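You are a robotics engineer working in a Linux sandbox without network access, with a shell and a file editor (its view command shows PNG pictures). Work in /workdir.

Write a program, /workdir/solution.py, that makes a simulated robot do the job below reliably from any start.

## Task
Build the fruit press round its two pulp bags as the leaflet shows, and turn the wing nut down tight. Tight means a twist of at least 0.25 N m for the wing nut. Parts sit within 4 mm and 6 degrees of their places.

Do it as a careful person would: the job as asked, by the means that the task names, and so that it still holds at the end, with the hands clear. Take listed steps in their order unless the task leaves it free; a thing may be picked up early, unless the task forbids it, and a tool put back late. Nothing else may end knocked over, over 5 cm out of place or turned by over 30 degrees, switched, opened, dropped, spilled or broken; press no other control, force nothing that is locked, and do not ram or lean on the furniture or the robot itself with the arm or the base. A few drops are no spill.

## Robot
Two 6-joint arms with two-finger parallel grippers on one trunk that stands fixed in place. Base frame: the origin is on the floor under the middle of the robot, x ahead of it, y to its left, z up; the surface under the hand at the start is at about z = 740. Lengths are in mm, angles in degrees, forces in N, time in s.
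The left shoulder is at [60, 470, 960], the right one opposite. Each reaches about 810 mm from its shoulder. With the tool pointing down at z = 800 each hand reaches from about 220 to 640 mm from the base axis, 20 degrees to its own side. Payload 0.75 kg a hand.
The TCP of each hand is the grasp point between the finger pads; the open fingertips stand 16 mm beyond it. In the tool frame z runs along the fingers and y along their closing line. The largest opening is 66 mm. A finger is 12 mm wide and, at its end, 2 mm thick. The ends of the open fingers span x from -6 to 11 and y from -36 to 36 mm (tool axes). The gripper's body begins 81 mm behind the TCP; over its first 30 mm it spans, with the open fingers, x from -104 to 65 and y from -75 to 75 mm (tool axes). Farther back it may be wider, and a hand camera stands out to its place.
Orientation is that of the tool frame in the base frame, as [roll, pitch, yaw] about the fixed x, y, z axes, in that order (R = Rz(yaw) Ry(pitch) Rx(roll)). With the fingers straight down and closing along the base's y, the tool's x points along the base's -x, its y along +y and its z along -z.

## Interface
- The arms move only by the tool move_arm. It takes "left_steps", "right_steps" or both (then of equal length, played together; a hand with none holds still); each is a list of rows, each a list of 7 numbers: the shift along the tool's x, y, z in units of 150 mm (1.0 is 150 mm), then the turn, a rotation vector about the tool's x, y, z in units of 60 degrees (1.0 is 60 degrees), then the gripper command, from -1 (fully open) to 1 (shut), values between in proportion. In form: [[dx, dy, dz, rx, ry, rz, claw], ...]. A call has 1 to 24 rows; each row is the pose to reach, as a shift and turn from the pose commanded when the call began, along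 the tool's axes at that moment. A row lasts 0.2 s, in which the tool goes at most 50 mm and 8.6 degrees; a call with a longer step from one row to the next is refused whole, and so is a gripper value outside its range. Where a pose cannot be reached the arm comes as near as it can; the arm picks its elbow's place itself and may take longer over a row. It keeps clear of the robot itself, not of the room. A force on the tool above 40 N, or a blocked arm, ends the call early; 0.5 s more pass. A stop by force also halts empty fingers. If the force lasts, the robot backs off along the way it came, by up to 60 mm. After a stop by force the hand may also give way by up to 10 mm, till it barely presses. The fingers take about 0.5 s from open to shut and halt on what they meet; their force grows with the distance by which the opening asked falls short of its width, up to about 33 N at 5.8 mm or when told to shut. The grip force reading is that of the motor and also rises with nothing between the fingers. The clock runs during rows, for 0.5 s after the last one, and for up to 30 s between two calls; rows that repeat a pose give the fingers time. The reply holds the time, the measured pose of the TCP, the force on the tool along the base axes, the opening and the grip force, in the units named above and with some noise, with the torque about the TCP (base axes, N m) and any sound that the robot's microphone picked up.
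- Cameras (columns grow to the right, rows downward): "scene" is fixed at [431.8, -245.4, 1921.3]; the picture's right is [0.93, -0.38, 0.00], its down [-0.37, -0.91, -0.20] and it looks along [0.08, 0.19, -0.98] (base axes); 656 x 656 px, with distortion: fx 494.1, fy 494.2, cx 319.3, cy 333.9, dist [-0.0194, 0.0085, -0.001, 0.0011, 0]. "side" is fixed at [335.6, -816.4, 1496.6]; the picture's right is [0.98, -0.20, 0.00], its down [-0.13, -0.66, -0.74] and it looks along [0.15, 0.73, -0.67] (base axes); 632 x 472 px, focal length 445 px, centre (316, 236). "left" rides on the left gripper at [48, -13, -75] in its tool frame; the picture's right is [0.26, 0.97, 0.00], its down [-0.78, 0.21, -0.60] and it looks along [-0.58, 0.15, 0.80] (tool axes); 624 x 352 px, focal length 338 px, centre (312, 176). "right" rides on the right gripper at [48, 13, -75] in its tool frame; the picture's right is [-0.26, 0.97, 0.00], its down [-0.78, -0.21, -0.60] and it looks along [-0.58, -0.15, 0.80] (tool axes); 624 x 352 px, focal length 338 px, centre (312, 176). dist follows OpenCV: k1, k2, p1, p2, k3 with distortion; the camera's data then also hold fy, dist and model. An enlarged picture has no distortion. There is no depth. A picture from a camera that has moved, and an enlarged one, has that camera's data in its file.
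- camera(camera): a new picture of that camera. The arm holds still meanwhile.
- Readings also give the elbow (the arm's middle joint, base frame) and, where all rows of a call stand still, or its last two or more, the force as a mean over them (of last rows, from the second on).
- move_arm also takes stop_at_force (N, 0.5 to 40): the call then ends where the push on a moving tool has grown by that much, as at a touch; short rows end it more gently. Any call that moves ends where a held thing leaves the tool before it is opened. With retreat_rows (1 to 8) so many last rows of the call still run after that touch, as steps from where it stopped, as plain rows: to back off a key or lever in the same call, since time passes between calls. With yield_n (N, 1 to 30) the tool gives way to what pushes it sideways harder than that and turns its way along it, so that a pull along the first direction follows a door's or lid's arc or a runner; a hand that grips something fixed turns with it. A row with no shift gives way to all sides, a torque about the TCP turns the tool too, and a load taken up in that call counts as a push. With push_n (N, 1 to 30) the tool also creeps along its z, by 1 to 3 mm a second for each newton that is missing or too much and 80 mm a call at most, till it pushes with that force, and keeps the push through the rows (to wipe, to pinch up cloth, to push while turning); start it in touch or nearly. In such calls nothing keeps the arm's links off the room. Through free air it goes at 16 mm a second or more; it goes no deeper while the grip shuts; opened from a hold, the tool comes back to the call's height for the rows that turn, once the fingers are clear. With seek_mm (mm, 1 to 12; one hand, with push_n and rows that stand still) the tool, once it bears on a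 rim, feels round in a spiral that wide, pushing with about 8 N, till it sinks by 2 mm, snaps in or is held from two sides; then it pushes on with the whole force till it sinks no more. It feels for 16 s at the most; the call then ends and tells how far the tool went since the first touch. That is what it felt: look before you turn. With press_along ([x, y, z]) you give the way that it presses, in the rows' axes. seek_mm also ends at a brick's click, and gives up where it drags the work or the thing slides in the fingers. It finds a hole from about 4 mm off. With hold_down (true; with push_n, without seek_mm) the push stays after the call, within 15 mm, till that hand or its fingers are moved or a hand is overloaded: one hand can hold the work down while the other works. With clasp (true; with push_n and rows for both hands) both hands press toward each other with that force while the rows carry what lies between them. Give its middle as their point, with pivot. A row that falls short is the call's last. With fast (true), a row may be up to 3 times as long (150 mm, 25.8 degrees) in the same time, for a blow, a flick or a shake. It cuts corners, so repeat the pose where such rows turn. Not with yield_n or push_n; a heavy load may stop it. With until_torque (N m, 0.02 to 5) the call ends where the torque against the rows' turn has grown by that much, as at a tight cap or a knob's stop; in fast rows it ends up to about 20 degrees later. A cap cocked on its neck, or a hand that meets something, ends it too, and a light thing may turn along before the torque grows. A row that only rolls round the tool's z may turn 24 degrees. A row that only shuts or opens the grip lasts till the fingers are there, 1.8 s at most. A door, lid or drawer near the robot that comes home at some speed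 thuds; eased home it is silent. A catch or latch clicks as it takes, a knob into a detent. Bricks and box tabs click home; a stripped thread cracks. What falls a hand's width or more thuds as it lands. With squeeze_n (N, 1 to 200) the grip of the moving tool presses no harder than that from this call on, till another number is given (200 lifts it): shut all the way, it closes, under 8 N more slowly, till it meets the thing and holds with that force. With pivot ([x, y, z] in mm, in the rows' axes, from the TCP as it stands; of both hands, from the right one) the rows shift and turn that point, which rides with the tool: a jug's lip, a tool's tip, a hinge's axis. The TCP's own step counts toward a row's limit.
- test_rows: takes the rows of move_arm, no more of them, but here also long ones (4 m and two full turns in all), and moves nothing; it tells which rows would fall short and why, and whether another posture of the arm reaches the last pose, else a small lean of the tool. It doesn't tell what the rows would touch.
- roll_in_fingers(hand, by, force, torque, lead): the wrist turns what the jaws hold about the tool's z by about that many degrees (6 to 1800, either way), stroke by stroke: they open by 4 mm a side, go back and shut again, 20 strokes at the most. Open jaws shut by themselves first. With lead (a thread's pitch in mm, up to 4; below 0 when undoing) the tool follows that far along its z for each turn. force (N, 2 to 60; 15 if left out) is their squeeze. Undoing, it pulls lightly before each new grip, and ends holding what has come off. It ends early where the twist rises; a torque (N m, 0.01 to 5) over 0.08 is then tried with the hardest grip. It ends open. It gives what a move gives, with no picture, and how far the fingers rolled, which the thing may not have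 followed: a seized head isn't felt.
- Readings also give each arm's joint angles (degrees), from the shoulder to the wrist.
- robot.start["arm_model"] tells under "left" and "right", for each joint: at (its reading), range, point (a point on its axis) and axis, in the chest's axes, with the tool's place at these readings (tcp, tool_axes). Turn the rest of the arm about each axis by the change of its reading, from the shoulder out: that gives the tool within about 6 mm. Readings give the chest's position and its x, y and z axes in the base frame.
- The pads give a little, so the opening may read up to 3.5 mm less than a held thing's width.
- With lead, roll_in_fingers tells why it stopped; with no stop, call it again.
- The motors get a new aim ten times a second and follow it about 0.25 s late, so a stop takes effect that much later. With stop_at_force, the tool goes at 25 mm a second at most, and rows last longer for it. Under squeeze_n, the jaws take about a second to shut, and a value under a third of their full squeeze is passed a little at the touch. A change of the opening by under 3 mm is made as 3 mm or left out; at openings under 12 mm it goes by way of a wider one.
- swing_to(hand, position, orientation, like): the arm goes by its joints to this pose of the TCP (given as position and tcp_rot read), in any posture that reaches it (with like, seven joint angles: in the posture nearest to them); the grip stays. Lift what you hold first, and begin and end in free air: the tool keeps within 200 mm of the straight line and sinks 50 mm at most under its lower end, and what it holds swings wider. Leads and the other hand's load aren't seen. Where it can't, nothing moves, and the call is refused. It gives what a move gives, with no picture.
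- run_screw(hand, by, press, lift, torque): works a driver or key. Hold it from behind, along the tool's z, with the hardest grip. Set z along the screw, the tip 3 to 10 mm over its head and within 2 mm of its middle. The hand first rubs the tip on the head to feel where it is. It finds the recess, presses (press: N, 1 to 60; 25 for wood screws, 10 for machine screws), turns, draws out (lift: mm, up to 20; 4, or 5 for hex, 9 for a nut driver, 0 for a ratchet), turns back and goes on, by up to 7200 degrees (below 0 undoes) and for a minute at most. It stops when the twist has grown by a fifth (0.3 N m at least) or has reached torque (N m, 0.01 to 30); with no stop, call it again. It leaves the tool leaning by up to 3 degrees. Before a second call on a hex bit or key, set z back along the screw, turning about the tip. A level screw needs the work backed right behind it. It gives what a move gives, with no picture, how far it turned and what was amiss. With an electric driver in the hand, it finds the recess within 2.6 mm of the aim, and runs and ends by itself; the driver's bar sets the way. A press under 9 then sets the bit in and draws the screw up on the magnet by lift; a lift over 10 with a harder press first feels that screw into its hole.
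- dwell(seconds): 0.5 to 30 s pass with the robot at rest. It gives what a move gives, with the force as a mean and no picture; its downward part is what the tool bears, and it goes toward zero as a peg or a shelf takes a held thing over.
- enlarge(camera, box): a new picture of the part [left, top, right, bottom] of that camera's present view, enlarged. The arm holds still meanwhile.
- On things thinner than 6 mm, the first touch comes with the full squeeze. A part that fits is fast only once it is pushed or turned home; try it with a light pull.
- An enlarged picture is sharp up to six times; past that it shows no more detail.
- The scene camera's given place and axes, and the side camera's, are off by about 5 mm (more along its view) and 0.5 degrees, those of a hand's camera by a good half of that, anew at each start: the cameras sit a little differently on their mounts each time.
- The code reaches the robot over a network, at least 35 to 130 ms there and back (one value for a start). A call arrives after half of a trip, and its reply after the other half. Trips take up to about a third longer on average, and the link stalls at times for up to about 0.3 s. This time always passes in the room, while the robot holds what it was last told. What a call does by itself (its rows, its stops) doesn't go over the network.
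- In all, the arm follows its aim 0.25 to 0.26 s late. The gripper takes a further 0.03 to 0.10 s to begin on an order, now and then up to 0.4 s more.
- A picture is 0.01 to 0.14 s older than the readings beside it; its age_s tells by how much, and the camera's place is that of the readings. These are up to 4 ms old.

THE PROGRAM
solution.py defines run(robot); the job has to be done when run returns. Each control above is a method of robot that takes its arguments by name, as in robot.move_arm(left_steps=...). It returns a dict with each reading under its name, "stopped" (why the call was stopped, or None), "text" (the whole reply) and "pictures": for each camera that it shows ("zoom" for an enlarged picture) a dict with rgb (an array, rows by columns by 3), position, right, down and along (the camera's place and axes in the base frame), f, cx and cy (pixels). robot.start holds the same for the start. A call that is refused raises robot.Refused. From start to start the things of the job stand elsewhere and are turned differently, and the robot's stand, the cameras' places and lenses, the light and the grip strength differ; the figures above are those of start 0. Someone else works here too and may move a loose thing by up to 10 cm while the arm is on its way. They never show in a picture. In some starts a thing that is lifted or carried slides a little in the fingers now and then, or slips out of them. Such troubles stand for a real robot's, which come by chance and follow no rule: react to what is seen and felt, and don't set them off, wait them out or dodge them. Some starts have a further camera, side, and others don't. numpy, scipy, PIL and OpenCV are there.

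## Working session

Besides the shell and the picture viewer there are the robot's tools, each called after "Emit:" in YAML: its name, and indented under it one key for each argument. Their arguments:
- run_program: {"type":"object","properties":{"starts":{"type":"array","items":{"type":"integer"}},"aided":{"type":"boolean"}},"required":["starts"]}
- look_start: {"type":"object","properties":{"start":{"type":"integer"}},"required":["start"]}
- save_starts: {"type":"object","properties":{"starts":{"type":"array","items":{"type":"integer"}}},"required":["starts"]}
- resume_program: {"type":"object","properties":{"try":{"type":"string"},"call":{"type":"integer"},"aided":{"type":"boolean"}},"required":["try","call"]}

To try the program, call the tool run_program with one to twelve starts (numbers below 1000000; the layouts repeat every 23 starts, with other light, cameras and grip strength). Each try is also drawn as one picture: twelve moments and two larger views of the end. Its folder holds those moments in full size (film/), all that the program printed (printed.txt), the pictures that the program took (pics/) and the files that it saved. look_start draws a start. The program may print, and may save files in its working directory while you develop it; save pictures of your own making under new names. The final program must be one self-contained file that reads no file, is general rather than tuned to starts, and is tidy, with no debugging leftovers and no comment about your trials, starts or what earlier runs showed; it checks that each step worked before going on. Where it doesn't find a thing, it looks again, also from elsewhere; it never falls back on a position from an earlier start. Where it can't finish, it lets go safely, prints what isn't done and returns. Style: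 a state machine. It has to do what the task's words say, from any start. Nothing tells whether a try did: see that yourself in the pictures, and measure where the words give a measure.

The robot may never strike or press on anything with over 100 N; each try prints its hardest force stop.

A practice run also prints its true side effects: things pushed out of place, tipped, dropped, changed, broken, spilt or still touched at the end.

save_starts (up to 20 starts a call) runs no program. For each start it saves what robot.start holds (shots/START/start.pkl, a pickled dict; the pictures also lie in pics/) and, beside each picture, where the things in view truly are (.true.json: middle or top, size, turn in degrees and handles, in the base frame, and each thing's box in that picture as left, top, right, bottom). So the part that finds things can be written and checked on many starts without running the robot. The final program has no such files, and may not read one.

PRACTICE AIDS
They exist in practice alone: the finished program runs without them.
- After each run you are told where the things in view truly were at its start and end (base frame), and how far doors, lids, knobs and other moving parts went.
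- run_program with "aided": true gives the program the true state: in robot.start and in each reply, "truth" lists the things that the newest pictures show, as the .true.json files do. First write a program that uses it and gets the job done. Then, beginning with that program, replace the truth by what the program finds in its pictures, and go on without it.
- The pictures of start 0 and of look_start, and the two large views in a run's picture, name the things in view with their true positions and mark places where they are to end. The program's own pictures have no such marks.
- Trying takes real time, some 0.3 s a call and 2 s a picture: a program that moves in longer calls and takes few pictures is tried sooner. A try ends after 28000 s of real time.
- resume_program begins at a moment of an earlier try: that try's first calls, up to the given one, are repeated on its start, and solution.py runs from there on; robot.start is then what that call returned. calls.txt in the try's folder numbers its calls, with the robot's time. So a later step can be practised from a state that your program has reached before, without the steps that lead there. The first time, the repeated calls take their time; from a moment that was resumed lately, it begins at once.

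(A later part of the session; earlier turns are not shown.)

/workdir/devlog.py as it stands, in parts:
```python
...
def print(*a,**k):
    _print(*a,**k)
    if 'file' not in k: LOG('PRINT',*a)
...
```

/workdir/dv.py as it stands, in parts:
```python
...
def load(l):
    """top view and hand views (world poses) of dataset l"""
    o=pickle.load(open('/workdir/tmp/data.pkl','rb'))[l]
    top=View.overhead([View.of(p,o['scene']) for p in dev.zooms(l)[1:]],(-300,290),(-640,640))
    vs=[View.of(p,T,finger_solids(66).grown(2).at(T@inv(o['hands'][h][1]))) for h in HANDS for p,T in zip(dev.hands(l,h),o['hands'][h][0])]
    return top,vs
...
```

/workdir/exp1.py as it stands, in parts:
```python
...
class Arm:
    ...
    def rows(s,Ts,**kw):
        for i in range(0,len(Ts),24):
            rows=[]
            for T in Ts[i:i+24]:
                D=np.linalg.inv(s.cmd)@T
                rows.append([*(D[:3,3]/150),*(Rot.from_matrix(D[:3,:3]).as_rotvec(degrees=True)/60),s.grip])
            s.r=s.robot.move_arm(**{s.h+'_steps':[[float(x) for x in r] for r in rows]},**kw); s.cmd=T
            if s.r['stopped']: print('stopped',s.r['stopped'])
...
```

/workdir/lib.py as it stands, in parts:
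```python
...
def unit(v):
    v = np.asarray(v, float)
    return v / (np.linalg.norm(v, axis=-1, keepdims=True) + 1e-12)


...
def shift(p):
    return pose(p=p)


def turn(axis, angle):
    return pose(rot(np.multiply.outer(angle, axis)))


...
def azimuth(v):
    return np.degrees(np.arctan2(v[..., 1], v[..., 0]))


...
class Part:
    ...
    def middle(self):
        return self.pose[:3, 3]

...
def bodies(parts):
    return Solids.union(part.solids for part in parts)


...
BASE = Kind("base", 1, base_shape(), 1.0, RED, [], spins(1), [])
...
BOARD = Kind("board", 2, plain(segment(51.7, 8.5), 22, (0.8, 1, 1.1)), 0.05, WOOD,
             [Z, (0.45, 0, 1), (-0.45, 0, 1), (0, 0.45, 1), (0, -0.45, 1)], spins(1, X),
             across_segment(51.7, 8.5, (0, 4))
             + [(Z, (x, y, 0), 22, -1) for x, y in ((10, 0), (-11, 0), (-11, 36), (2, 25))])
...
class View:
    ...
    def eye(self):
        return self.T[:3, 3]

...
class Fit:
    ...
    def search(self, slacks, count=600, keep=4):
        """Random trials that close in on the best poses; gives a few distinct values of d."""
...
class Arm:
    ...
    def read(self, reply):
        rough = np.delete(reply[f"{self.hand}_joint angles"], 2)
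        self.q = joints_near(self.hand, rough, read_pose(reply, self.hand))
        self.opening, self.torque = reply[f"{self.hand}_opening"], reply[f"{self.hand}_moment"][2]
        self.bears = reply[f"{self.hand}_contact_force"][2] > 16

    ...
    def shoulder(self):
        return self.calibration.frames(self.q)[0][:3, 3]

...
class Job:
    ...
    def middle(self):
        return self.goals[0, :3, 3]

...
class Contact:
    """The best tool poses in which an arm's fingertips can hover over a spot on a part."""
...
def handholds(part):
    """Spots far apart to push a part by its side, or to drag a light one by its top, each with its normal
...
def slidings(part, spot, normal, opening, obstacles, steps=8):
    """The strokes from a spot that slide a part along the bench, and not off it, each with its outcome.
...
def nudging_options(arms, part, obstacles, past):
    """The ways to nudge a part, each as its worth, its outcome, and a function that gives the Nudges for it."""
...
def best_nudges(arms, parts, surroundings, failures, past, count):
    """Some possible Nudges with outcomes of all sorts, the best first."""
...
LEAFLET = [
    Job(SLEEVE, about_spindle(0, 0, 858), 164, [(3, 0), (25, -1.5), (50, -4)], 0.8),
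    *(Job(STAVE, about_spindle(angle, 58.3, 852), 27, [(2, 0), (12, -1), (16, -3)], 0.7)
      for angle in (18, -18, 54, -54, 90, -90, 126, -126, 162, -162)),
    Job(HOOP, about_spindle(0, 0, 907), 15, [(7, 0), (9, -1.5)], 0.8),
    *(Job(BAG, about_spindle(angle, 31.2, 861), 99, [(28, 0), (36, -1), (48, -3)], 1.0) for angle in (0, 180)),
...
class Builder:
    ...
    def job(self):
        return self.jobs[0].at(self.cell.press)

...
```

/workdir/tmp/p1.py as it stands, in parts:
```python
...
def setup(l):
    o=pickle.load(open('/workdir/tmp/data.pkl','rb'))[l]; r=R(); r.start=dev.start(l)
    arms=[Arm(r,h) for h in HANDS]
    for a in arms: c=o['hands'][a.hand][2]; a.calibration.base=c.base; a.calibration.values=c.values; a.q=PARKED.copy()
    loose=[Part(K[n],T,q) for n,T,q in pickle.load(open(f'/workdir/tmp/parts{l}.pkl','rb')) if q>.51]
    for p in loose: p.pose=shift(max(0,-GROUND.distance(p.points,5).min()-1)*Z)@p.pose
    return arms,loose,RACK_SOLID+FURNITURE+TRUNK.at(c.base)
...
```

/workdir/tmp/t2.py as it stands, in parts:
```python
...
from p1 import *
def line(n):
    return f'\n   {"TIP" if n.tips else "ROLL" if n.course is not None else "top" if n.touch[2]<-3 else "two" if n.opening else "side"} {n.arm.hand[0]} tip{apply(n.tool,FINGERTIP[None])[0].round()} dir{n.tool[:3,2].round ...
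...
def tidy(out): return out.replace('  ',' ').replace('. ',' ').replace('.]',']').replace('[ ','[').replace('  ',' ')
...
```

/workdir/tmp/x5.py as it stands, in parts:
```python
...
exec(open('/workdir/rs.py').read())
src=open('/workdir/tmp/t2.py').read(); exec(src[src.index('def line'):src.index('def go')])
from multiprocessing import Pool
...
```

View /workdir/tmp/ends035.png

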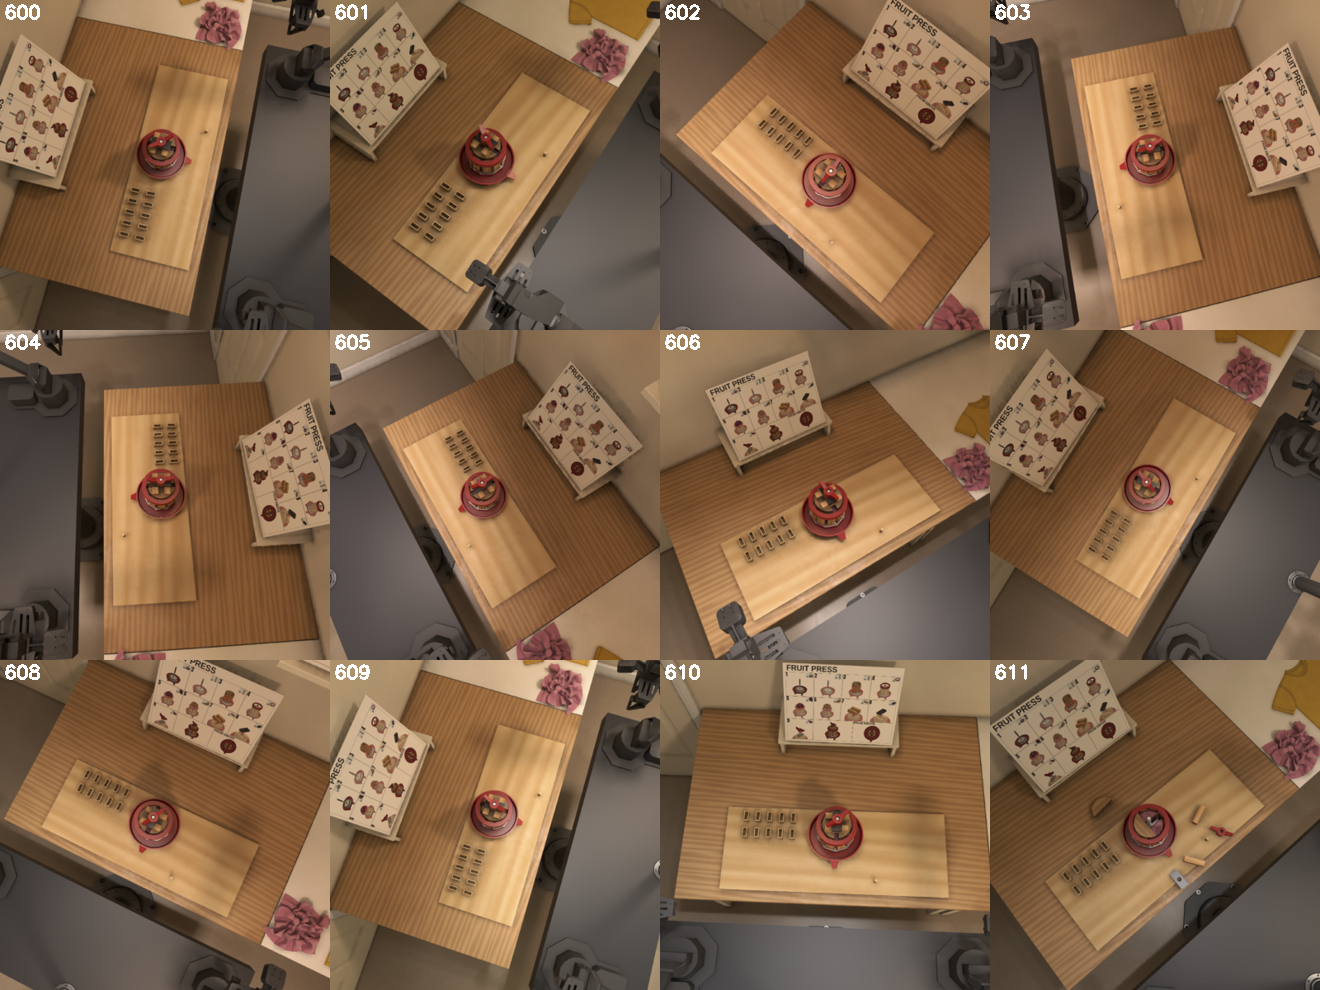

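View /workdir/tmp/nuts035.png

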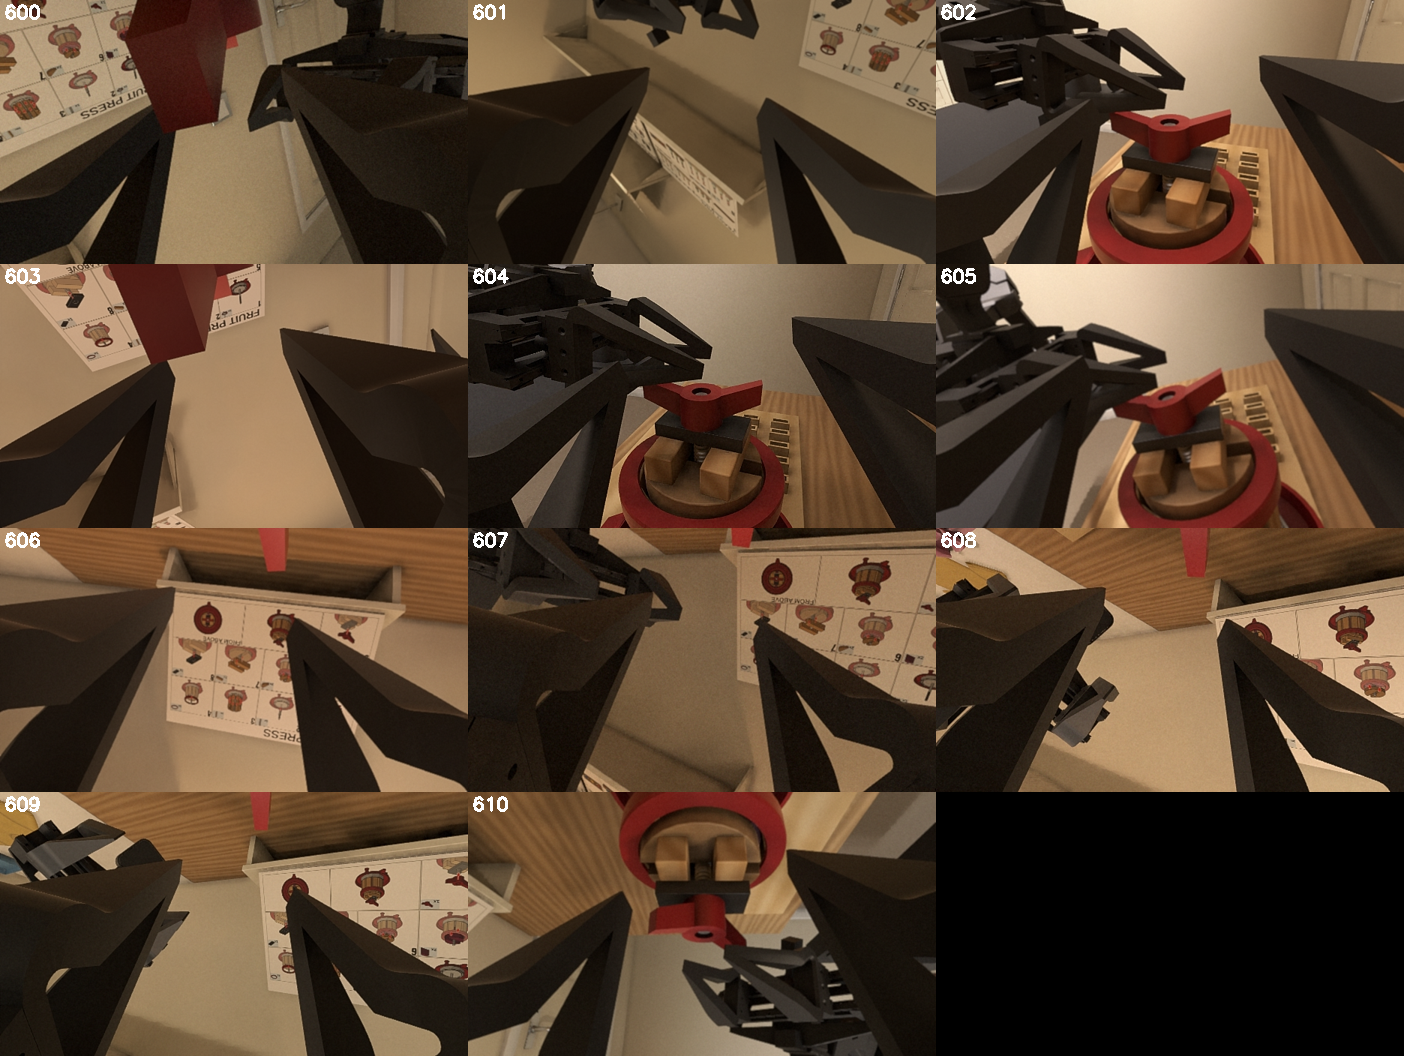

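```bash
cd /workdir; grep -n "^def misfit" -A14 src/*.py | cut -d- -f3-; grep -n "^def inspect" -A22 src/70_skills.py | cut -d- -f2-; grep -h -i "inspect\|misfit\|ADJUST" runs/032_start524/log.txt | cut -c1-170 | tail -14; grep -n "inspect" devlog.py | cut -c1-260
```

```text
src/70_skills.py:327:def misfit(seen, goal):
    """How far a part is off its goal, in units of what is allowed: along the level, and out of it.
    Heights show least well, and a ring may have any turn."""
    x, y, z, roll, pitch, yaw = twist(shift(-goal[:3, 3]) @ seen.pose @ pose(goal[:3, :3].T))
    yaw = 0 if seen.kind in (SLEEVE, HOOP, NUT) else abs(yaw)
    return max(np.hypot(x, y) / 4, yaw / 6), max((abs(z) - 0.7) / 4, np.hypot(roll, pitch) / 6)


def inspect(cell, part):
    """The part as it sits at or near its place in the press. While it does not seem to sit well,
    each arm in turn takes a closer look."""
    place = inv(cell.press) @ part.pose
    others = turn(Z, np.array([30, 60, 90, 120, 150])) if part.kind is NUT else np.zeros((0, 4, 4))
    for arm in (None, *sorted(cell.arms, key=lambda arm: -arm.tool[0, 3])):
        if arm:
335:def inspect(cell, part):
    """The part as it sits at or near its place in the press. While it does not seem to sit well,
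    each arm in turn takes a closer look."""
    place = inv(cell.press) @ part.pose
    others = turn(Z, np.array([30, 60, 90, 120, 150])) if part.kind is NUT else np.zeros((0, 4, 4))
    for arm in (None, *sorted(cell.arms, key=lambda arm: -arm.tool[0, 3])):
        if arm:
            cell.park(cell.other(arm), part.solids)
            cell.watch(arm, part.edges.points[::2], cell.cover, Solids(), part.solids)
        views = cell.press_views(part.solids)
        part.pose = cell.press @ place
        seen = cell.measure(part, views, shift(part.middle), *in_place(part), cell.cover, part.pose @ others)
        if seen.quality > CLEAR_FIT and max(misfit(seen, part.pose)) < (1 if arm else WELL):
            break
    return seen
1239s c975 u184   fit158 inspect board q0.86 views [380, 381, 382] d [-0.7 -0.1  0.9 -0.5 -0.2  0.1] at [ -0.7 -30.3 915.9]
1239s c975 u184   MISFIT board [0.19, 0.08] [-0.7 -0.1  0.9 -0.5 -0.2  0.1]
1331s c1052 u194   fit167 inspect block q0.77 views [411, 412, 413] d [-1.2 -0.   1.2  0.1 -0.1 -0.6] at [ 20.3  -0.  939.2]
1331s c1052 u194   MISFIT block [0.3, 0.12] [-1.2 -0.   1.2  0.1 -0.1 -0.6]
1370s c1090 u198   fit174 inspect block q0.83 views [427, 428, 429] d [ 1.2  3.   1.4 -0.1  0.1 -0.1] at [-20.3   3.  939.4]
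1384s c1098 u199   fit175 inspect block q0.83 views [430, 431] d [1.2 3.  1.2 0.6 0.4 0. ] at [-20.3   3.  939.2]
1384s c1098 u199   MISFIT block [0.8, 0.12] [1.2 3.  1.2 0.6 0.4 0. ]
1384s c1098 u199 ADJUST block nudge top block[-20.   3. 939.] left tip[-22.  31. 958.] dir[0.48, -0.25, -0.84] stroke[-1. -3. -0.] to[-22.   0. 939.] score 7.5
1417s c1122 u200   fit178 inspect block q0.81 views [434, 435] d [0.7 1.3 1.  0.3 0.3 0.3] at [-20.8   1.3 939. ]
1417s c1122 u201   MISFIT block [0.36, 0.08] [0.7 1.3 1.  0.3 0.3 0.3]
1479s c1172 u209   fit186 inspect plate q0.84 views [453, 454, 455] d [ 0.2 -0.8  1.7 -0.5  0.1  0.1] at [  0.2  -0.8 957.7]
1479s c1172 u209   MISFIT plate [0.2, 0.26] [ 0.2 -0.8  1.7 -0.5  0.1  0.1]
1522s c1209 u213   fit193 inspect nut q0.86 views [469, 470, 471] d [ 0.2  0.   0.6 -0.1  0.1  0.3] at [  0.2   0.  987.8]
1522s c1209 u213   MISFIT nut [0.04, 0.02] [ 0.2  0.   0.6 -0.1  0.1  0.3]
118:wrap(globals(),'inspect',lambda r,b,cell,part:LOG('  MISFIT',r.kind.name,np.round(misfit(r,part.pose),2).tolist(),twist(shift(-part.middle)@r.pose@pose(part.pose[:3,:3].T))))
```

```bash
cd /workdir && sed -n '/^def put(/,/^def lay_down/p' src/70_skills.py; python - <<'EOF'
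from PIL import Image
import glob
fs=sorted(glob.glob('runs/035_start611/pics/*.png'),key=lambda f:int(f.split('/')[-1].split('_')[0]))
print(len(fs),[f.split('/')[-1] for f in fs[-26:]])
EOF
```

```text
def put(cell, arm, job, putting, placed):
    """From the outer end of its way in, an arm sets the load into its place, trying again where it catches,
    and lets it go; placed is the part there."""
    kind, other, place = job.kind, cell.other(arm), inv(cell.press) @ putting.goal
    foot = -np.ptp(apply(place, kind.corners)[:, 2]) / 2 * place[2, :3]

    def tool_at(height, offset=0.0):
        return shift(height * Z + offset) @ cell.press @ place @ inv(arm.load.pose)

    def load_point(point):
        return apply(arm.load.pose, point[None])[0]

    sweep, poised = putting.sweep, Part(kind, shift(job.poised * Z) @ putting.goal)
    edges = poised.edges.points
    cell.watch(other, edges[np.argsort(edges[:, 2])[:2 * len(edges) // 3]][::2],
               cell.cover + arm.solids(arm.joints(tool_at(job.poised), sweep[0])),
               Solids.union(arm.solids(q) for q in sweep) + poised.solids + arm.held.solids)
    arm.glide(tool_at(job.poised + 4, putting.way_in.shifts[1]))
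    planned = arm.load.pose
    measure_load(cell, arm, IN_JAWS)
    if gone(planned, arm.load.pose) > 10:
        raise Trouble(f"the {kind.name} has moved in the hand")
    arm.glide(tool_at(job.poised + 4, putting.way_in.shifts[0]), tool_at(job.poised + 4))
    first = max(job.entry - 12, putting.drop)
    for attempt in range(6):
        measure_load(cell, arm, JUST_SEEN)
        dither = 0.4 * attempt * heading(137 * attempt)
        arm.glide(tool_at(job.poised, dither))
        arm.settle(tool_at(job.poised, dither), load_point(foot), job.play)
        heights = np.linspace(first, putting.drop, 1 + int(np.ceil((first - putting.drop) / 45)))
        if all(arm.lower(tool_at(height, dither), load_point(foot)) for height in heights):
            measure_load(cell, arm, JUST_SEEN)
            miss = arm.miss(tool_at(putting.drop), load_point(foot))
            if miss[2] < 4 and np.hypot(*miss[:2]) < 4:
                if kind is BAG:
                    drift = DRIFT * unit(arm.tool[:3, 2] * [1, 1, 0])
                    arm.settle(tool_at(putting.drop, -drift), load_point(foot), 1.0, 2)
                placed.pose = cell.press @ place
                return let_go(arm, putting)
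        arm.glide(tool_at(job.poised + 4), free=False)
    raise Trouble(f"the {kind.name} does not go into its place")


def lay_down(cell, arm):
623 ['1594_right.png', '1597_right.png', '1600_right.png', '1605_zoom.png', '1606_zoom.png', '1607_zoom.png', '1608_zoom.png', '1609_zoom.png', '1610_zoom.png', '1611_zoom.png', '1612_zoom.png', '1613_zoom.png', '1616_left.png', '1619_left.png', '1622_left.png', '1625_left.png', '1628_left.png', '1631_left.png', '1634_left.png', '1638_right.png', '1641_right.png', '1644_right.png', '1647_right.png', '1650_right.png', '1653_right.png', '1656_right.png']
```

```bash
cd /workdir && for f in runs/0{30,32}_start*/log.txt; do echo -n "$(basename $(dirname $f) | sed s/_start/:/) "; grep -h "MISFIT bag\|ADJUST bag\|MISFIT board\|ADJUST board\|MISFIT block\|ADJUST block" $f | python -c "
import sys,re
o=[]
for l in sys.stdin:
    m=re.search(r'MISFIT (\w+) \[([\d.]+), [\d.]+\] \[(.*)\]',l)
    if m:
        d=list(map(float,m[3].split())); o.append(f'{m[1][:2]}{float(m[2]):.2f}'+(f'({d[0]:.0f},{d[1]:.0f},{d[5]:.0f})' if m[1]=='bag' else ''))
    else: o.append('>')
print(' '.join(o).replace(' > ','>'))"; done; python - <<'EOF'
from PIL import Image
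import numpy as np
ims=[Image.open(f'/workdir/runs/035_start611/pics/{n}.png').convert('RGB') for n in ('1605_zoom','1606_zoom','1607_zoom','1608_zoom','1609_zoom','1610_zoom','1611_zoom','1612_zoom','1613_zoom')]
Image.fromarray(np.vstack([np.hstack([np.array(i.resize((330,330))) for i in ims[k:k+3]]) for k in (0,3,6)])).save('/workdir/tmp/a.png')
EOF
```

```text
030:277 
030:278 ba1.19(-2,4,2)>ba0.60(2,1,2) ba0.53(2,0,0) bo0.30 bo0.45 bl0.29 bl0.11
030:279 ba1.29(-2,-5,-2)>ba0.47(2,1,2) ba0.21(0,-1,1) bo0.39 bo0.24 bl0.10 bl0.36
030:282 ba0.43(0,-2,-1) ba0.17(-1,0,0) bo0.10 bo0.47 bl0.22 bl0.20
030:283 ba0.63(-2,0,0) ba1.69(0,7,-5)>ba0.63(2,-0,-4) bo0.46 bo0.43 bl0.06 bl0.19
030:285 ba0.84(-0,-3,-0)>ba0.71(3,1,-0)>ba0.70(2,1,-0) ba0.49(2,0,1) bo0.04 bo0.18 bl0.25 bl0.38
030:286 ba0.31(1,1,0) ba1.24(1,-5,5)>ba0.68(-1,1,4) bo0.36 bo0.52 bl0.60 bl0.81>bl0.54
030:287 ba0.50(-1,-2,1) ba0.21(-1,0,-0) bo0.07 bo0.42 bl0.06 bl0.22
030:291 ba0.31(-1,1,0) ba0.57(2,-0,-1) bo0.20 bo0.47 bl0.58 bl0.20
030:293 
030:295 ba0.21(0,0,-1) ba0.20(1,-1,-1) bo0.25 bo0.30 bl0.64 bl0.72>bl0.10
030:297 ba0.49(-1,2,0) ba0.30(0,0,-2) bo0.13 bo0.11 bl0.17 bl0.20
032:507 ba0.45(-2,-0,-0) ba0.45(-2,0,-1) bo0.43 bo0.19 bl0.14 bl0.31
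032:510 
032:511 ba0.69(-1,3,0) ba0.57(-2,-1,2) bo0.27 bo0.30 bl0.48 bl0.28
032:514 ba0.56(-2,-1,3) ba0.29(-0,-1,-0) bo0.25 bo0.16 bl0.31 bl0.46
032:519 ba0.55(-1,2,0) ba0.22(1,0,-0) bo0.14 bo0.21 bl0.18 bl0.19
032:520 ba1.38(-1,-5,-1)>ba0.58(2,1,-1) ba0.54(-2,-0,-1) bo0.07 bo0.38 bl0.08 bl0.33
032:521 ba0.49(-0,-2,-0) ba0.56(-0,-2,-0) bo0.33 bo0.50 bl0.38 bl0.35
032:522 ba0.42(-2,-1,0) ba0.24(0,1,-1) bo0.28 bo0.19 bl0.28 bl0.61
032:523 ba0.50(-2,-1,-0) ba0.39(0,-2,0) bo0.18 bo0.11 bl0.38 bl0.42
032:524 ba0.29(-1,-1,0) ba0.68(2,-2,1) bo0.25 bo0.19 bl0.30 bl0.80>bl0.36
032:528 ba1.07(-2,-4,-0)>ba0.60(2,1,1) ba0.61(1,-2,-0) bo0.18 bo0.35 bl0.13 bl0.26
032:530 ba0.13(0,0,-0) ba0.10(-0,0,-0) bo0.12 bo0.08 bl0.19 bl0.48
```

View /workdir/tmp/a.png

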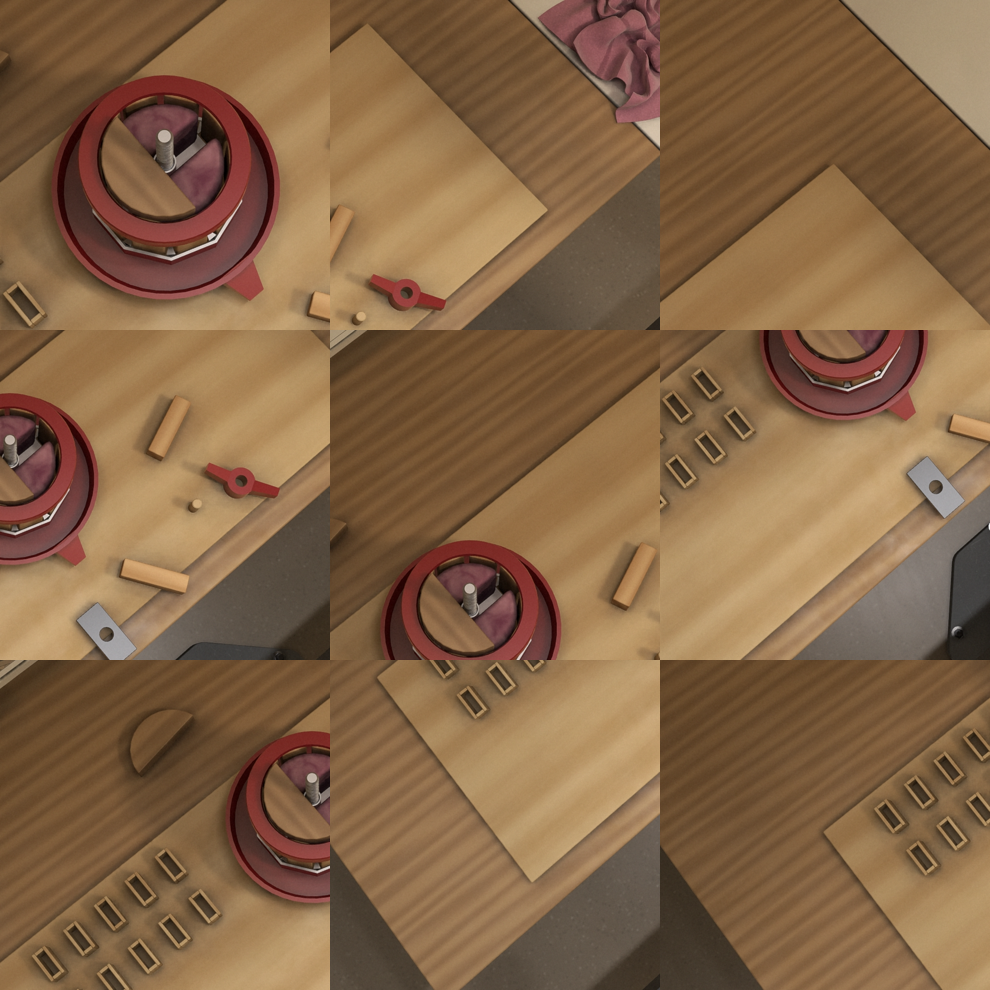

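```bash
cd /workdir && cat > tmp/x6.py <<'EOF'
import os,sys,json,glob; sys.path.insert(0,'/workdir/tmp')
from p1 import *
src=open('/workdir/tmp/t2.py').read(); exec(src[src.index('def line'):src.index('def go')])
j=json.load(open('/workdir/runs/035_start611/pics/1611_zoom.json')); im=cv2.imread('/workdir/runs/035_start611/pics/1611_zoom.png'); k=im.shape[1]/330
def back(u,v,z):
    d=np.array(j['along'])+(u*k-j['cx'])/j['f']*np.array(j['right'])+(v*k-j['cy'])/j['f']*np.array(j['down']); p=np.array(j['position'])
    return p+d*(z-p[2])/d[2]-[570,80,0]
a,b,c=back(139,772-660,762),back(192,713-660,762),back(143,720-660,762); print(a.round(),b.round(),c.round())
print(BOARD.weight,np.ptp(BOARD.corners,axis=0),BOARD.pinches)
arms,loose,stands=setup(13); print([x.shoulder.round() for x in arms])
built=[Part(BASE,np.eye(4))]+[Part(job.kind,job.goals[0]) for job in LEAFLET[:15]]
out=unit(np.cross(b-a,Z)); out=out*np.sign(out@(c-a))
mid=(a+b)/2+out*np.ptp(BOARD.corners[:,0])/2; mid[2]=751
p=Part(BOARD,shift(mid)@turn(Z,azimuth(out))); print(p.middle.round(),out.round(2),[np.linalg.norm(p.middle-x.shoulder).round() for x in arms])
sur=lambda but:stands+bodies(built)
for h in handholds(p):
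    print(h[0].round(),h[1].round(1),[len(Contact(x,p,*h,sur(p)).tools) for x in arms],len(slidings(p,*h,sur(p))))
opts=list(nudging_options(arms,p,sur(p),[])); print(len(opts))
print(tidy(''.join(line(n) for n in best_nudges(arms,[p],sur,[],[],8))))
EOF
./py tmp/x6.py
```

```text
[182. 122. 762.] [200.  24. 762.] [233.  77. 762.]
0.05 [ 42.9  101.99  22.  ] [(array([1., 0., 0.]), (np.float64(0.0), 0, 0), np.float64(43.2), -0.0), (array([1., 0., 0.]), (np.float64(0.0), 0, 4), np.float64(43.2), -0.0), (array([1., 0., 0.]), (np.float64(-0.12117375393894747), 10, 0), np.float64(42.95765249212211), -0.8264462809917354), (array([1., 0., 0.]), (np.float64(-0.12117375393894747), 10, 4), np.float64(42.95765249212211), -0.8264462809917354), (array([1., 0., 0.]), (np.float64(-0.12117375393894747), -10, 0), np.float64(42.95765249212211), -0.8264462809917354), (array([1., 0., 0.]), (np.float64(-0.12117375393894747), -10, 4), np.float64(42.95765249212211), -0.8264462809917354), (array([1., 0., 0.]), (np.float64(-0.4881684415340395), 15, 0), np.float64(42.223663116931924), -1.8595041322314048), (array([1., 0., 0.]), (np.float64(-0.4881684415340395), 15, 4), np.float64(42.223663116931924), -1.8595041322314048), (array([1., 0., 0.]), (np.float64(-0.4881684415340395), -15, 0), np.float64(42.223663116931924), -1.8595041322314048), (array([1., 0., 0.]), (np.float64(-0.4881684415340395), -15, 4), np.float64(42.223663116931924), -1.8595041322314048), (array([1., 0., 0.]), (np.float64(-0.965818277467914), 19, 0), np.float64(41.268363445064175), -2.9834710743801653), (array([1., 0., 0.]), (np.float64(-0.965818277467914), 19, 4), np.float64(41.268363445064175), -2.9834710743801653), (array([1., 0., 0.]), (np.float64(-0.965818277467914), -19, 0), np.float64(41.268363445064175), -2.9834710743801653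), (array([1., 0., 0.]), (np.float64(-0.965818277467914), -19, 4), np.float64(41.268363445064175), -2.9834710743801653), (array([0., 0., 1.]), (10, 0, 0), 22, -1), (array([0., 0., 1.]), (-11, 0, 0), 22, -1), (array([0., 0., 1.]), (-11, 36, 0), 22, -1), (array([0., 0., 1.]), (2, 25, 0), 22, -1)]
[array([-513.,  391.,  960.]), array([-512., -548.,  960.])]
[212.  77. 751.] [ 0.98  0.18 -0.  ] [np.float64(817.0), np.float64(979.0)]
[204.  46. 762.] [0. 0. 1.] [0, 0] 69
[194. 113. 762.] [0. 0. 1.] [0, 0] 69
[218.  83. 762.] [0. 0. 1.] [0, 0] 69
[221.  61. 762.] [0. 0. 1.] [0, 0] 69
[199.  75. 762.] [0. 0. 1.] [0, 0] 69
[196.  48. 751.] [-1.  -0.2  0. ] [0, 0] 12
[193. 122. 751.] [0.1 1.  0. ] [0, 0] 16
[234.  79. 751.] [1.  0.2 0. ] [0, 0] 13
[221.  37. 752.] [ 0.8 -0.6  0. ] [0, 0] 17
[187.  96. 751.] [-1.  -0.2  0. ] [0, 0] 9
[220. 107. 752.] [0.7 0.7 0. ] [0, 0] 19
[232.  56. 752.] [ 1.  -0.3  0. ] [0, 0] 14
[208.  26. 751.] [ 0.4 -0.9  0. ] [0, 0] 17
[192.  70. 752.] [-1.  -0.2  0. ] [0, 0] 10
[206. 118. 752.] [0.5 0.9 0. ] [0, 0] 17
[184. 115. 751.] [-1.  -0.2  0. ] [0, 0] 12
[229.  94. 751.] [0.9 0.4 0. ] [0, 0] 14
0
```

```bash
cd /workdir && python - <<'EOF'
import glob,json,cv2,numpy as np
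fs=sorted(glob.glob('runs/035_start601/pics/*_zoom.png'),key=lambda f:int(f.split('/')[-1].split('_')[0]))
T={int(l.split()[0]):float(l.split()[1]) for l in open('runs/035_start601/calls.txt') if l[0].isdigit()}
tiles=[];rows=[]
for f in fs:
    n=int(f.split('/')[-1].split('_')[0]); j=json.load(open(f[:-4]+'.json')); im=cv2.imread(f)
    P=np.array(j['position']);R=np.array([j['right'],j['down'],j['along']])
    c=R@(np.array([520.6,80,904])-P); u=c[:2]/c[2]*j['f']+[j['cx'],j['cy']]
    if abs(u[0]-im.shape[1]/2)>im.shape[1]*0.25 or abs(u[1]-im.shape[0]/2)>im.shape[0]*.25: continue
    g=np.arange(-80,80,0.6); xx,yy=np.meshgrid(g,g)
    W=np.stack([520.6-yy,80-xx,904+0*xx],-1); C=(W-P)@R.T; uv=(C[...,:2]/C[...,2:]*j['f']+[j['cx'],j['cy']]).astype('f4')
    t=cv2.remap(im,uv[...,0],uv[...,1],cv2.INTER_LINEAR)
    hsv=cv2.cvtColor(t,cv2.COLOR_BGR2HSV); pink=((hsv[...,0]>150)&(hsv[...,0]<176)&(np.hypot(xx,yy)<48)).mean()
    rows.append((n,pink,t))
sel=[r for r in rows if r[1]>0.01]
print([(n,round(p,2)) for n,p,_ in sel])
sel=sel[-30:]
for n,p,t in sel: cv2.putText(t,f'{n}',(3,14),0,0.5,(255,255,255),1); tiles.append(t)
while len(tiles)%6: tiles.append(0*tiles[0])
cv2.imwrite('tmp/a.png',np.vstack([np.hstack(tiles[i:i+6]) for i in range(0,len(tiles),6)]))
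EOF
```

```text
[(923, np.float64(0.01)), (934, np.float64(0.01)), (940, np.float64(0.01)), (988, np.float64(0.01))]
```

View /workdir/tmp/a.png

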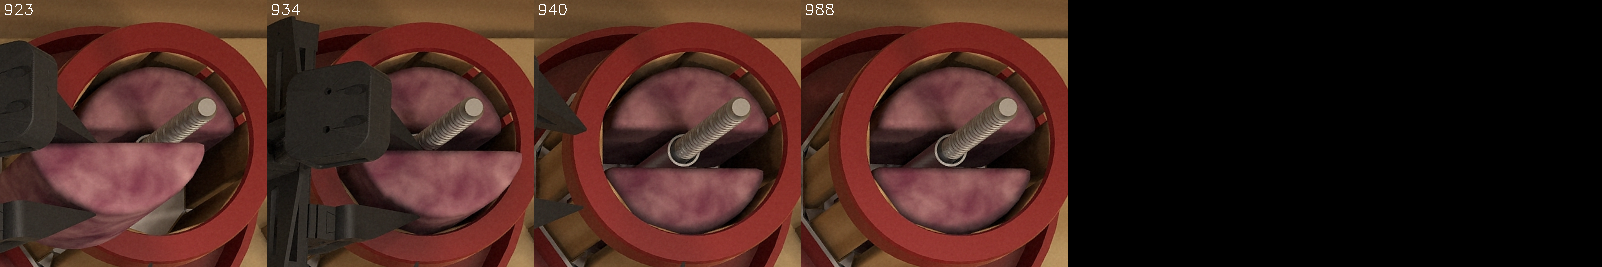

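```bash
cd /workdir && python - <<'EOF'
import glob,json,cv2,numpy as np
fs=sorted(glob.glob('runs/035_start601/pics/*_zoom.png'),key=lambda f:int(f.split('/')[-1].split('_')[0]))
tiles=[]
for f in fs:
    n=int(f.split('/')[-1].split('_')[0])
    if not 850<n<1200: continue
    j=json.load(open(f[:-4]+'.json')); im=cv2.imread(f)
    P=np.array(j['position']);R=np.array([j['right'],j['down'],j['along']])
    c=R@(np.array([520.6,80,904])-P); u=c[:2]/c[2]*j['f']+[j['cx'],j['cy']]
    if abs(u[0]-im.shape[1]/2)>im.shape[1]*0.25 or abs(u[1]-im.shape[0]/2)>im.shape[0]*.25: continue
    g=np.arange(-66,66,0.5); xx,yy=np.meshgrid(g,g)
    W=np.stack([520.6-yy,80-xx-10,904+0*xx],-1); C=(W-P)@R.T; uv=(C[...,:2]/C[...,2:]*j['f']+[j['cx'],j['cy']]).astype('f4')
    t=cv2.remap(im,uv[...,0],uv[...,1],cv2.INTER_LINEAR); t=np.clip(t*1.4,0,255).astype('u1')
    cv2.putText(t,f'{n}',(3,14),0,0.5,(255,255,255),1); cv2.line(t,(192,0),(192,263),(0,255,0),1); tiles.append(t)
print(len(tiles))
while len(tiles)%6: tiles.append(0*tiles[0])
cv2.imwrite('tmp/a.png',np.vstack([np.hstack(tiles[i:i+6]) for i in range(0,len(tiles),6)]))
EOF
```

```text
23
```

View /workdir/tmp/a.png

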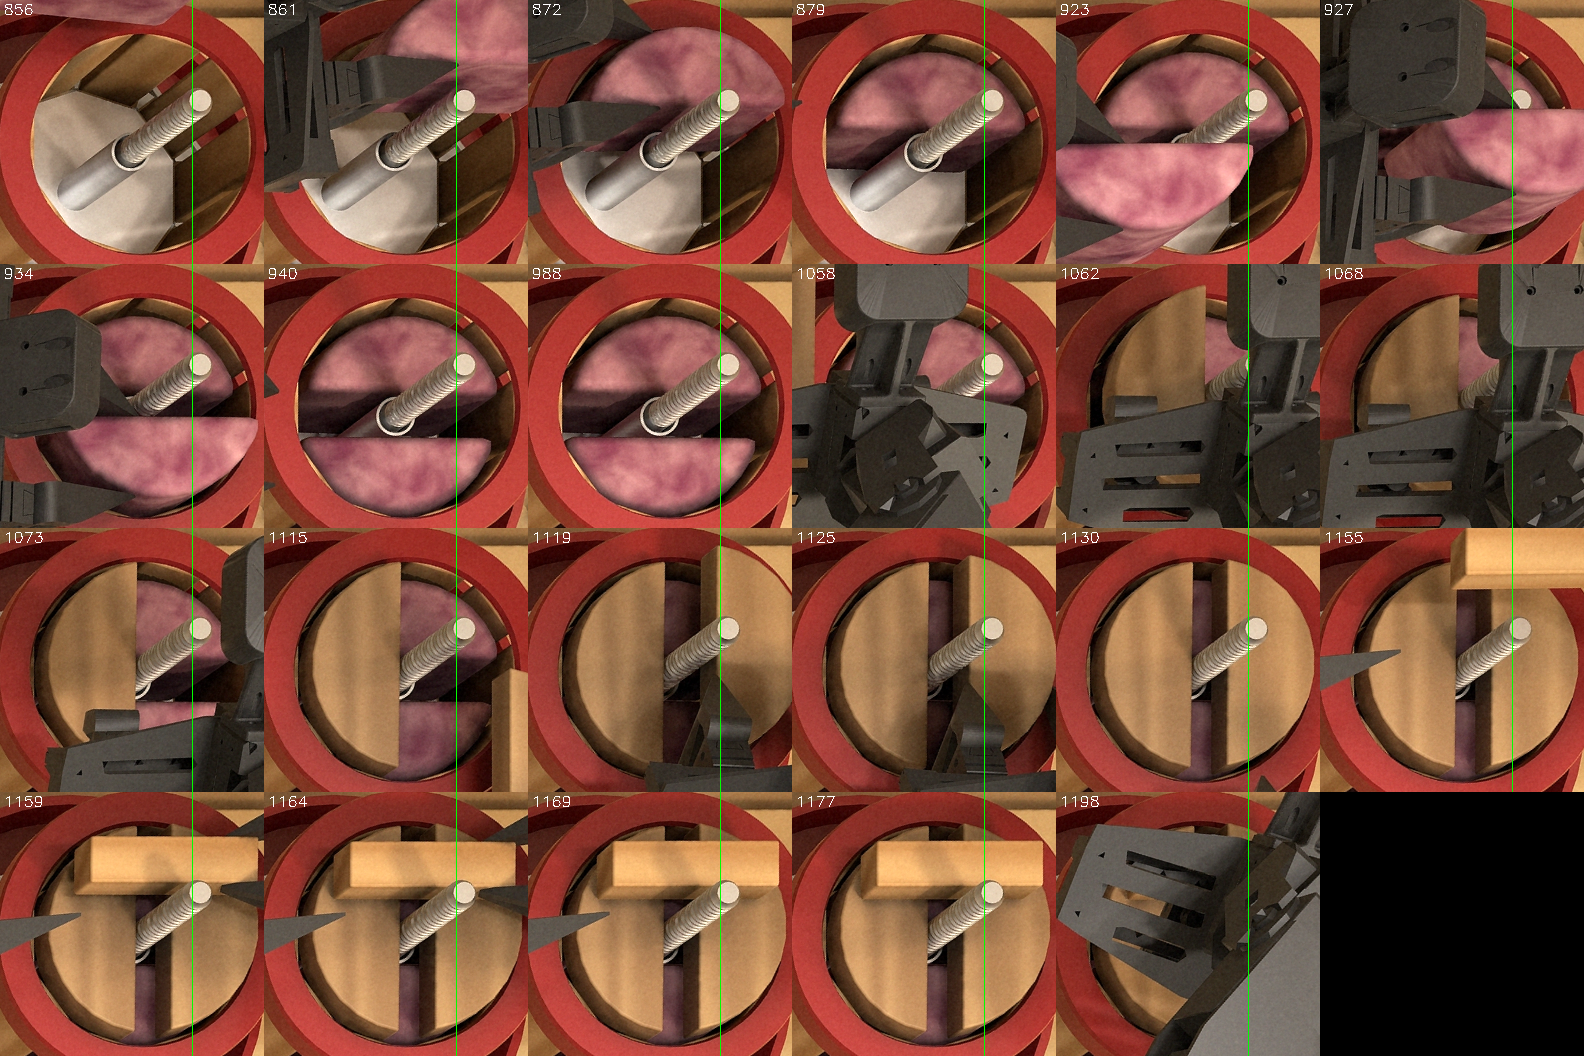

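```bash
cd /workdir && python - <<'EOF'
import glob,json,cv2,numpy as np
tiles=[]
for s in range(600,611):
    fs=sorted(glob.glob(f'runs/035_start{s}/pics/*.png'),key=lambda f:int(f.split('/')[-1].split('_')[0]))
    f=[f for f in fs if f.endswith(('left.png','right.png'))]
    # the watching hand's last picture
    best=None
    for g in f[-4:]:
        im=cv2.imread(g); hsv=cv2.cvtColor(im,cv2.COLOR_BGR2HSV); red=(((hsv[...,0]<6)|(hsv[...,0]>172))&(hsv[...,1]>130)&(hsv[...,2]>50))
        j=json.load(open(g[:-4]+'.json'))
        if red.mean()>0.02 and j['along'][2]<-0.15: best=(g,im,red)
    g,im,red=best; x=int(np.clip(np.nonzero(red)[1].mean(),176,624-176))
    t=im[:,x-176:x+176].copy()
    if json.load(open(g[:-4]+'.json'))['down'][2]>0: t=t[::-1,::-1].copy()
    t=np.clip(t*1.25,0,255).astype('u1'); cv2.putText(t,f'{s} {g.split("/")[-1]} of {fs[-1].split("/")[-1][:4]}',(3,16),0,0.5,(255,255,255),1); tiles.append(t)
tiles.append(0*t)
cv2.imwrite('tmp/a.png',np.vstack([np.hstack(tiles[i:i+4]) for i in (0,4,8)]))
EOF
cmp solution.py runs/035_start600/solution.py && echo same; awk 'length>120' solution.py | wc -l; grep -n -i "start [0-9]\|layout\|trial\|debug\|earlier run\|todo" solution.py
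```

```text
same
0
714:        """Random trials that close in on the best poses; gives a few distinct values of d."""
719:        trials = np.vstack([np.linalg.solve(root, self.d), random.normal(size=(3 * count, 6))])
721:            poses = self.frame @ motion(trials @ root.T) @ self.local
723:                        -0.003 * (trials ** 2).sum(1))
724:            elite = trials[np.argsort(-score)[:24]]
725:            trials = np.vstack([elite, np.repeat(elite, count // 24, 0)])
726:            trials[24:] += scatter * random.normal(size=trials[24:].shape) * (random.random(trials[24:].shape) < 0.6)
943:                trials = shift(T[:3, 3]) @ motion(change) @ pose(T[:3, :3])
944:                support, count = np.sum([view.rate(edges, trials, 3, True) for view in views
946:                score = support / (count + 15) - 0.012 * self.oddness(kind, trials) - 0.01 * order
947:                results.append((score.max(), trials[score.argmax()]))
```

View /workdir/tmp/a.png

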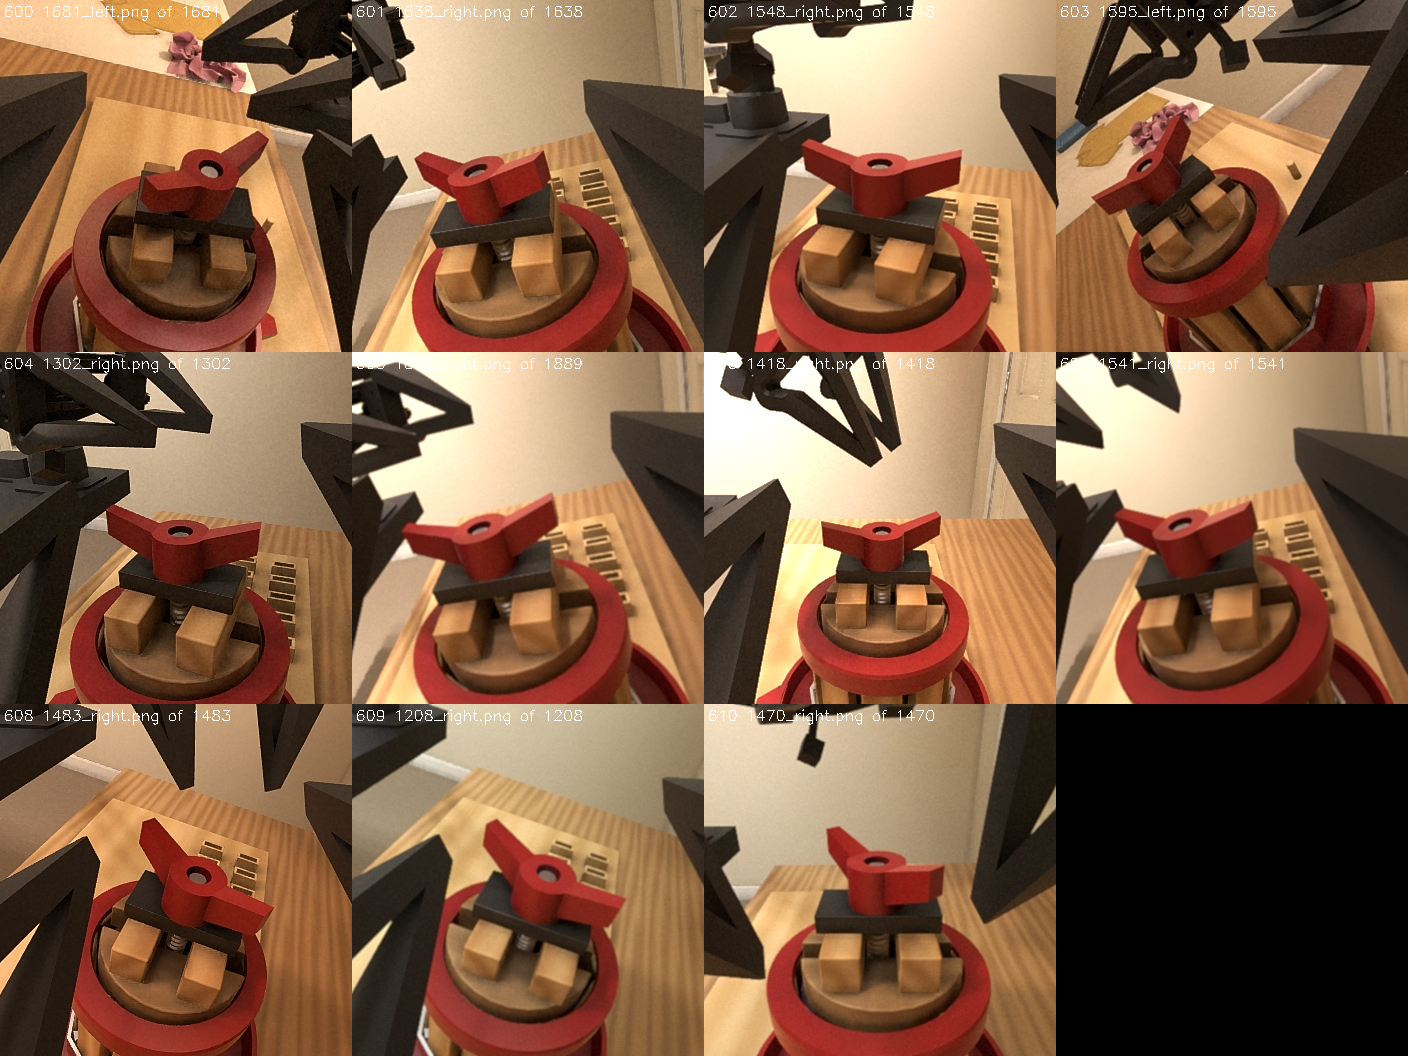

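```bash
cd /workdir && cmp solution.py tmp/final_v12.py && echo same && python3 -c "import ast;ast.parse(open('solution.py').read());print('parses')" && wc -l solution.py && grep -nE "open\(|pickle|truth|imwrite|np\.save|np\.load" solution.py | head
```

```text
same
parses
3187 solution.py
```

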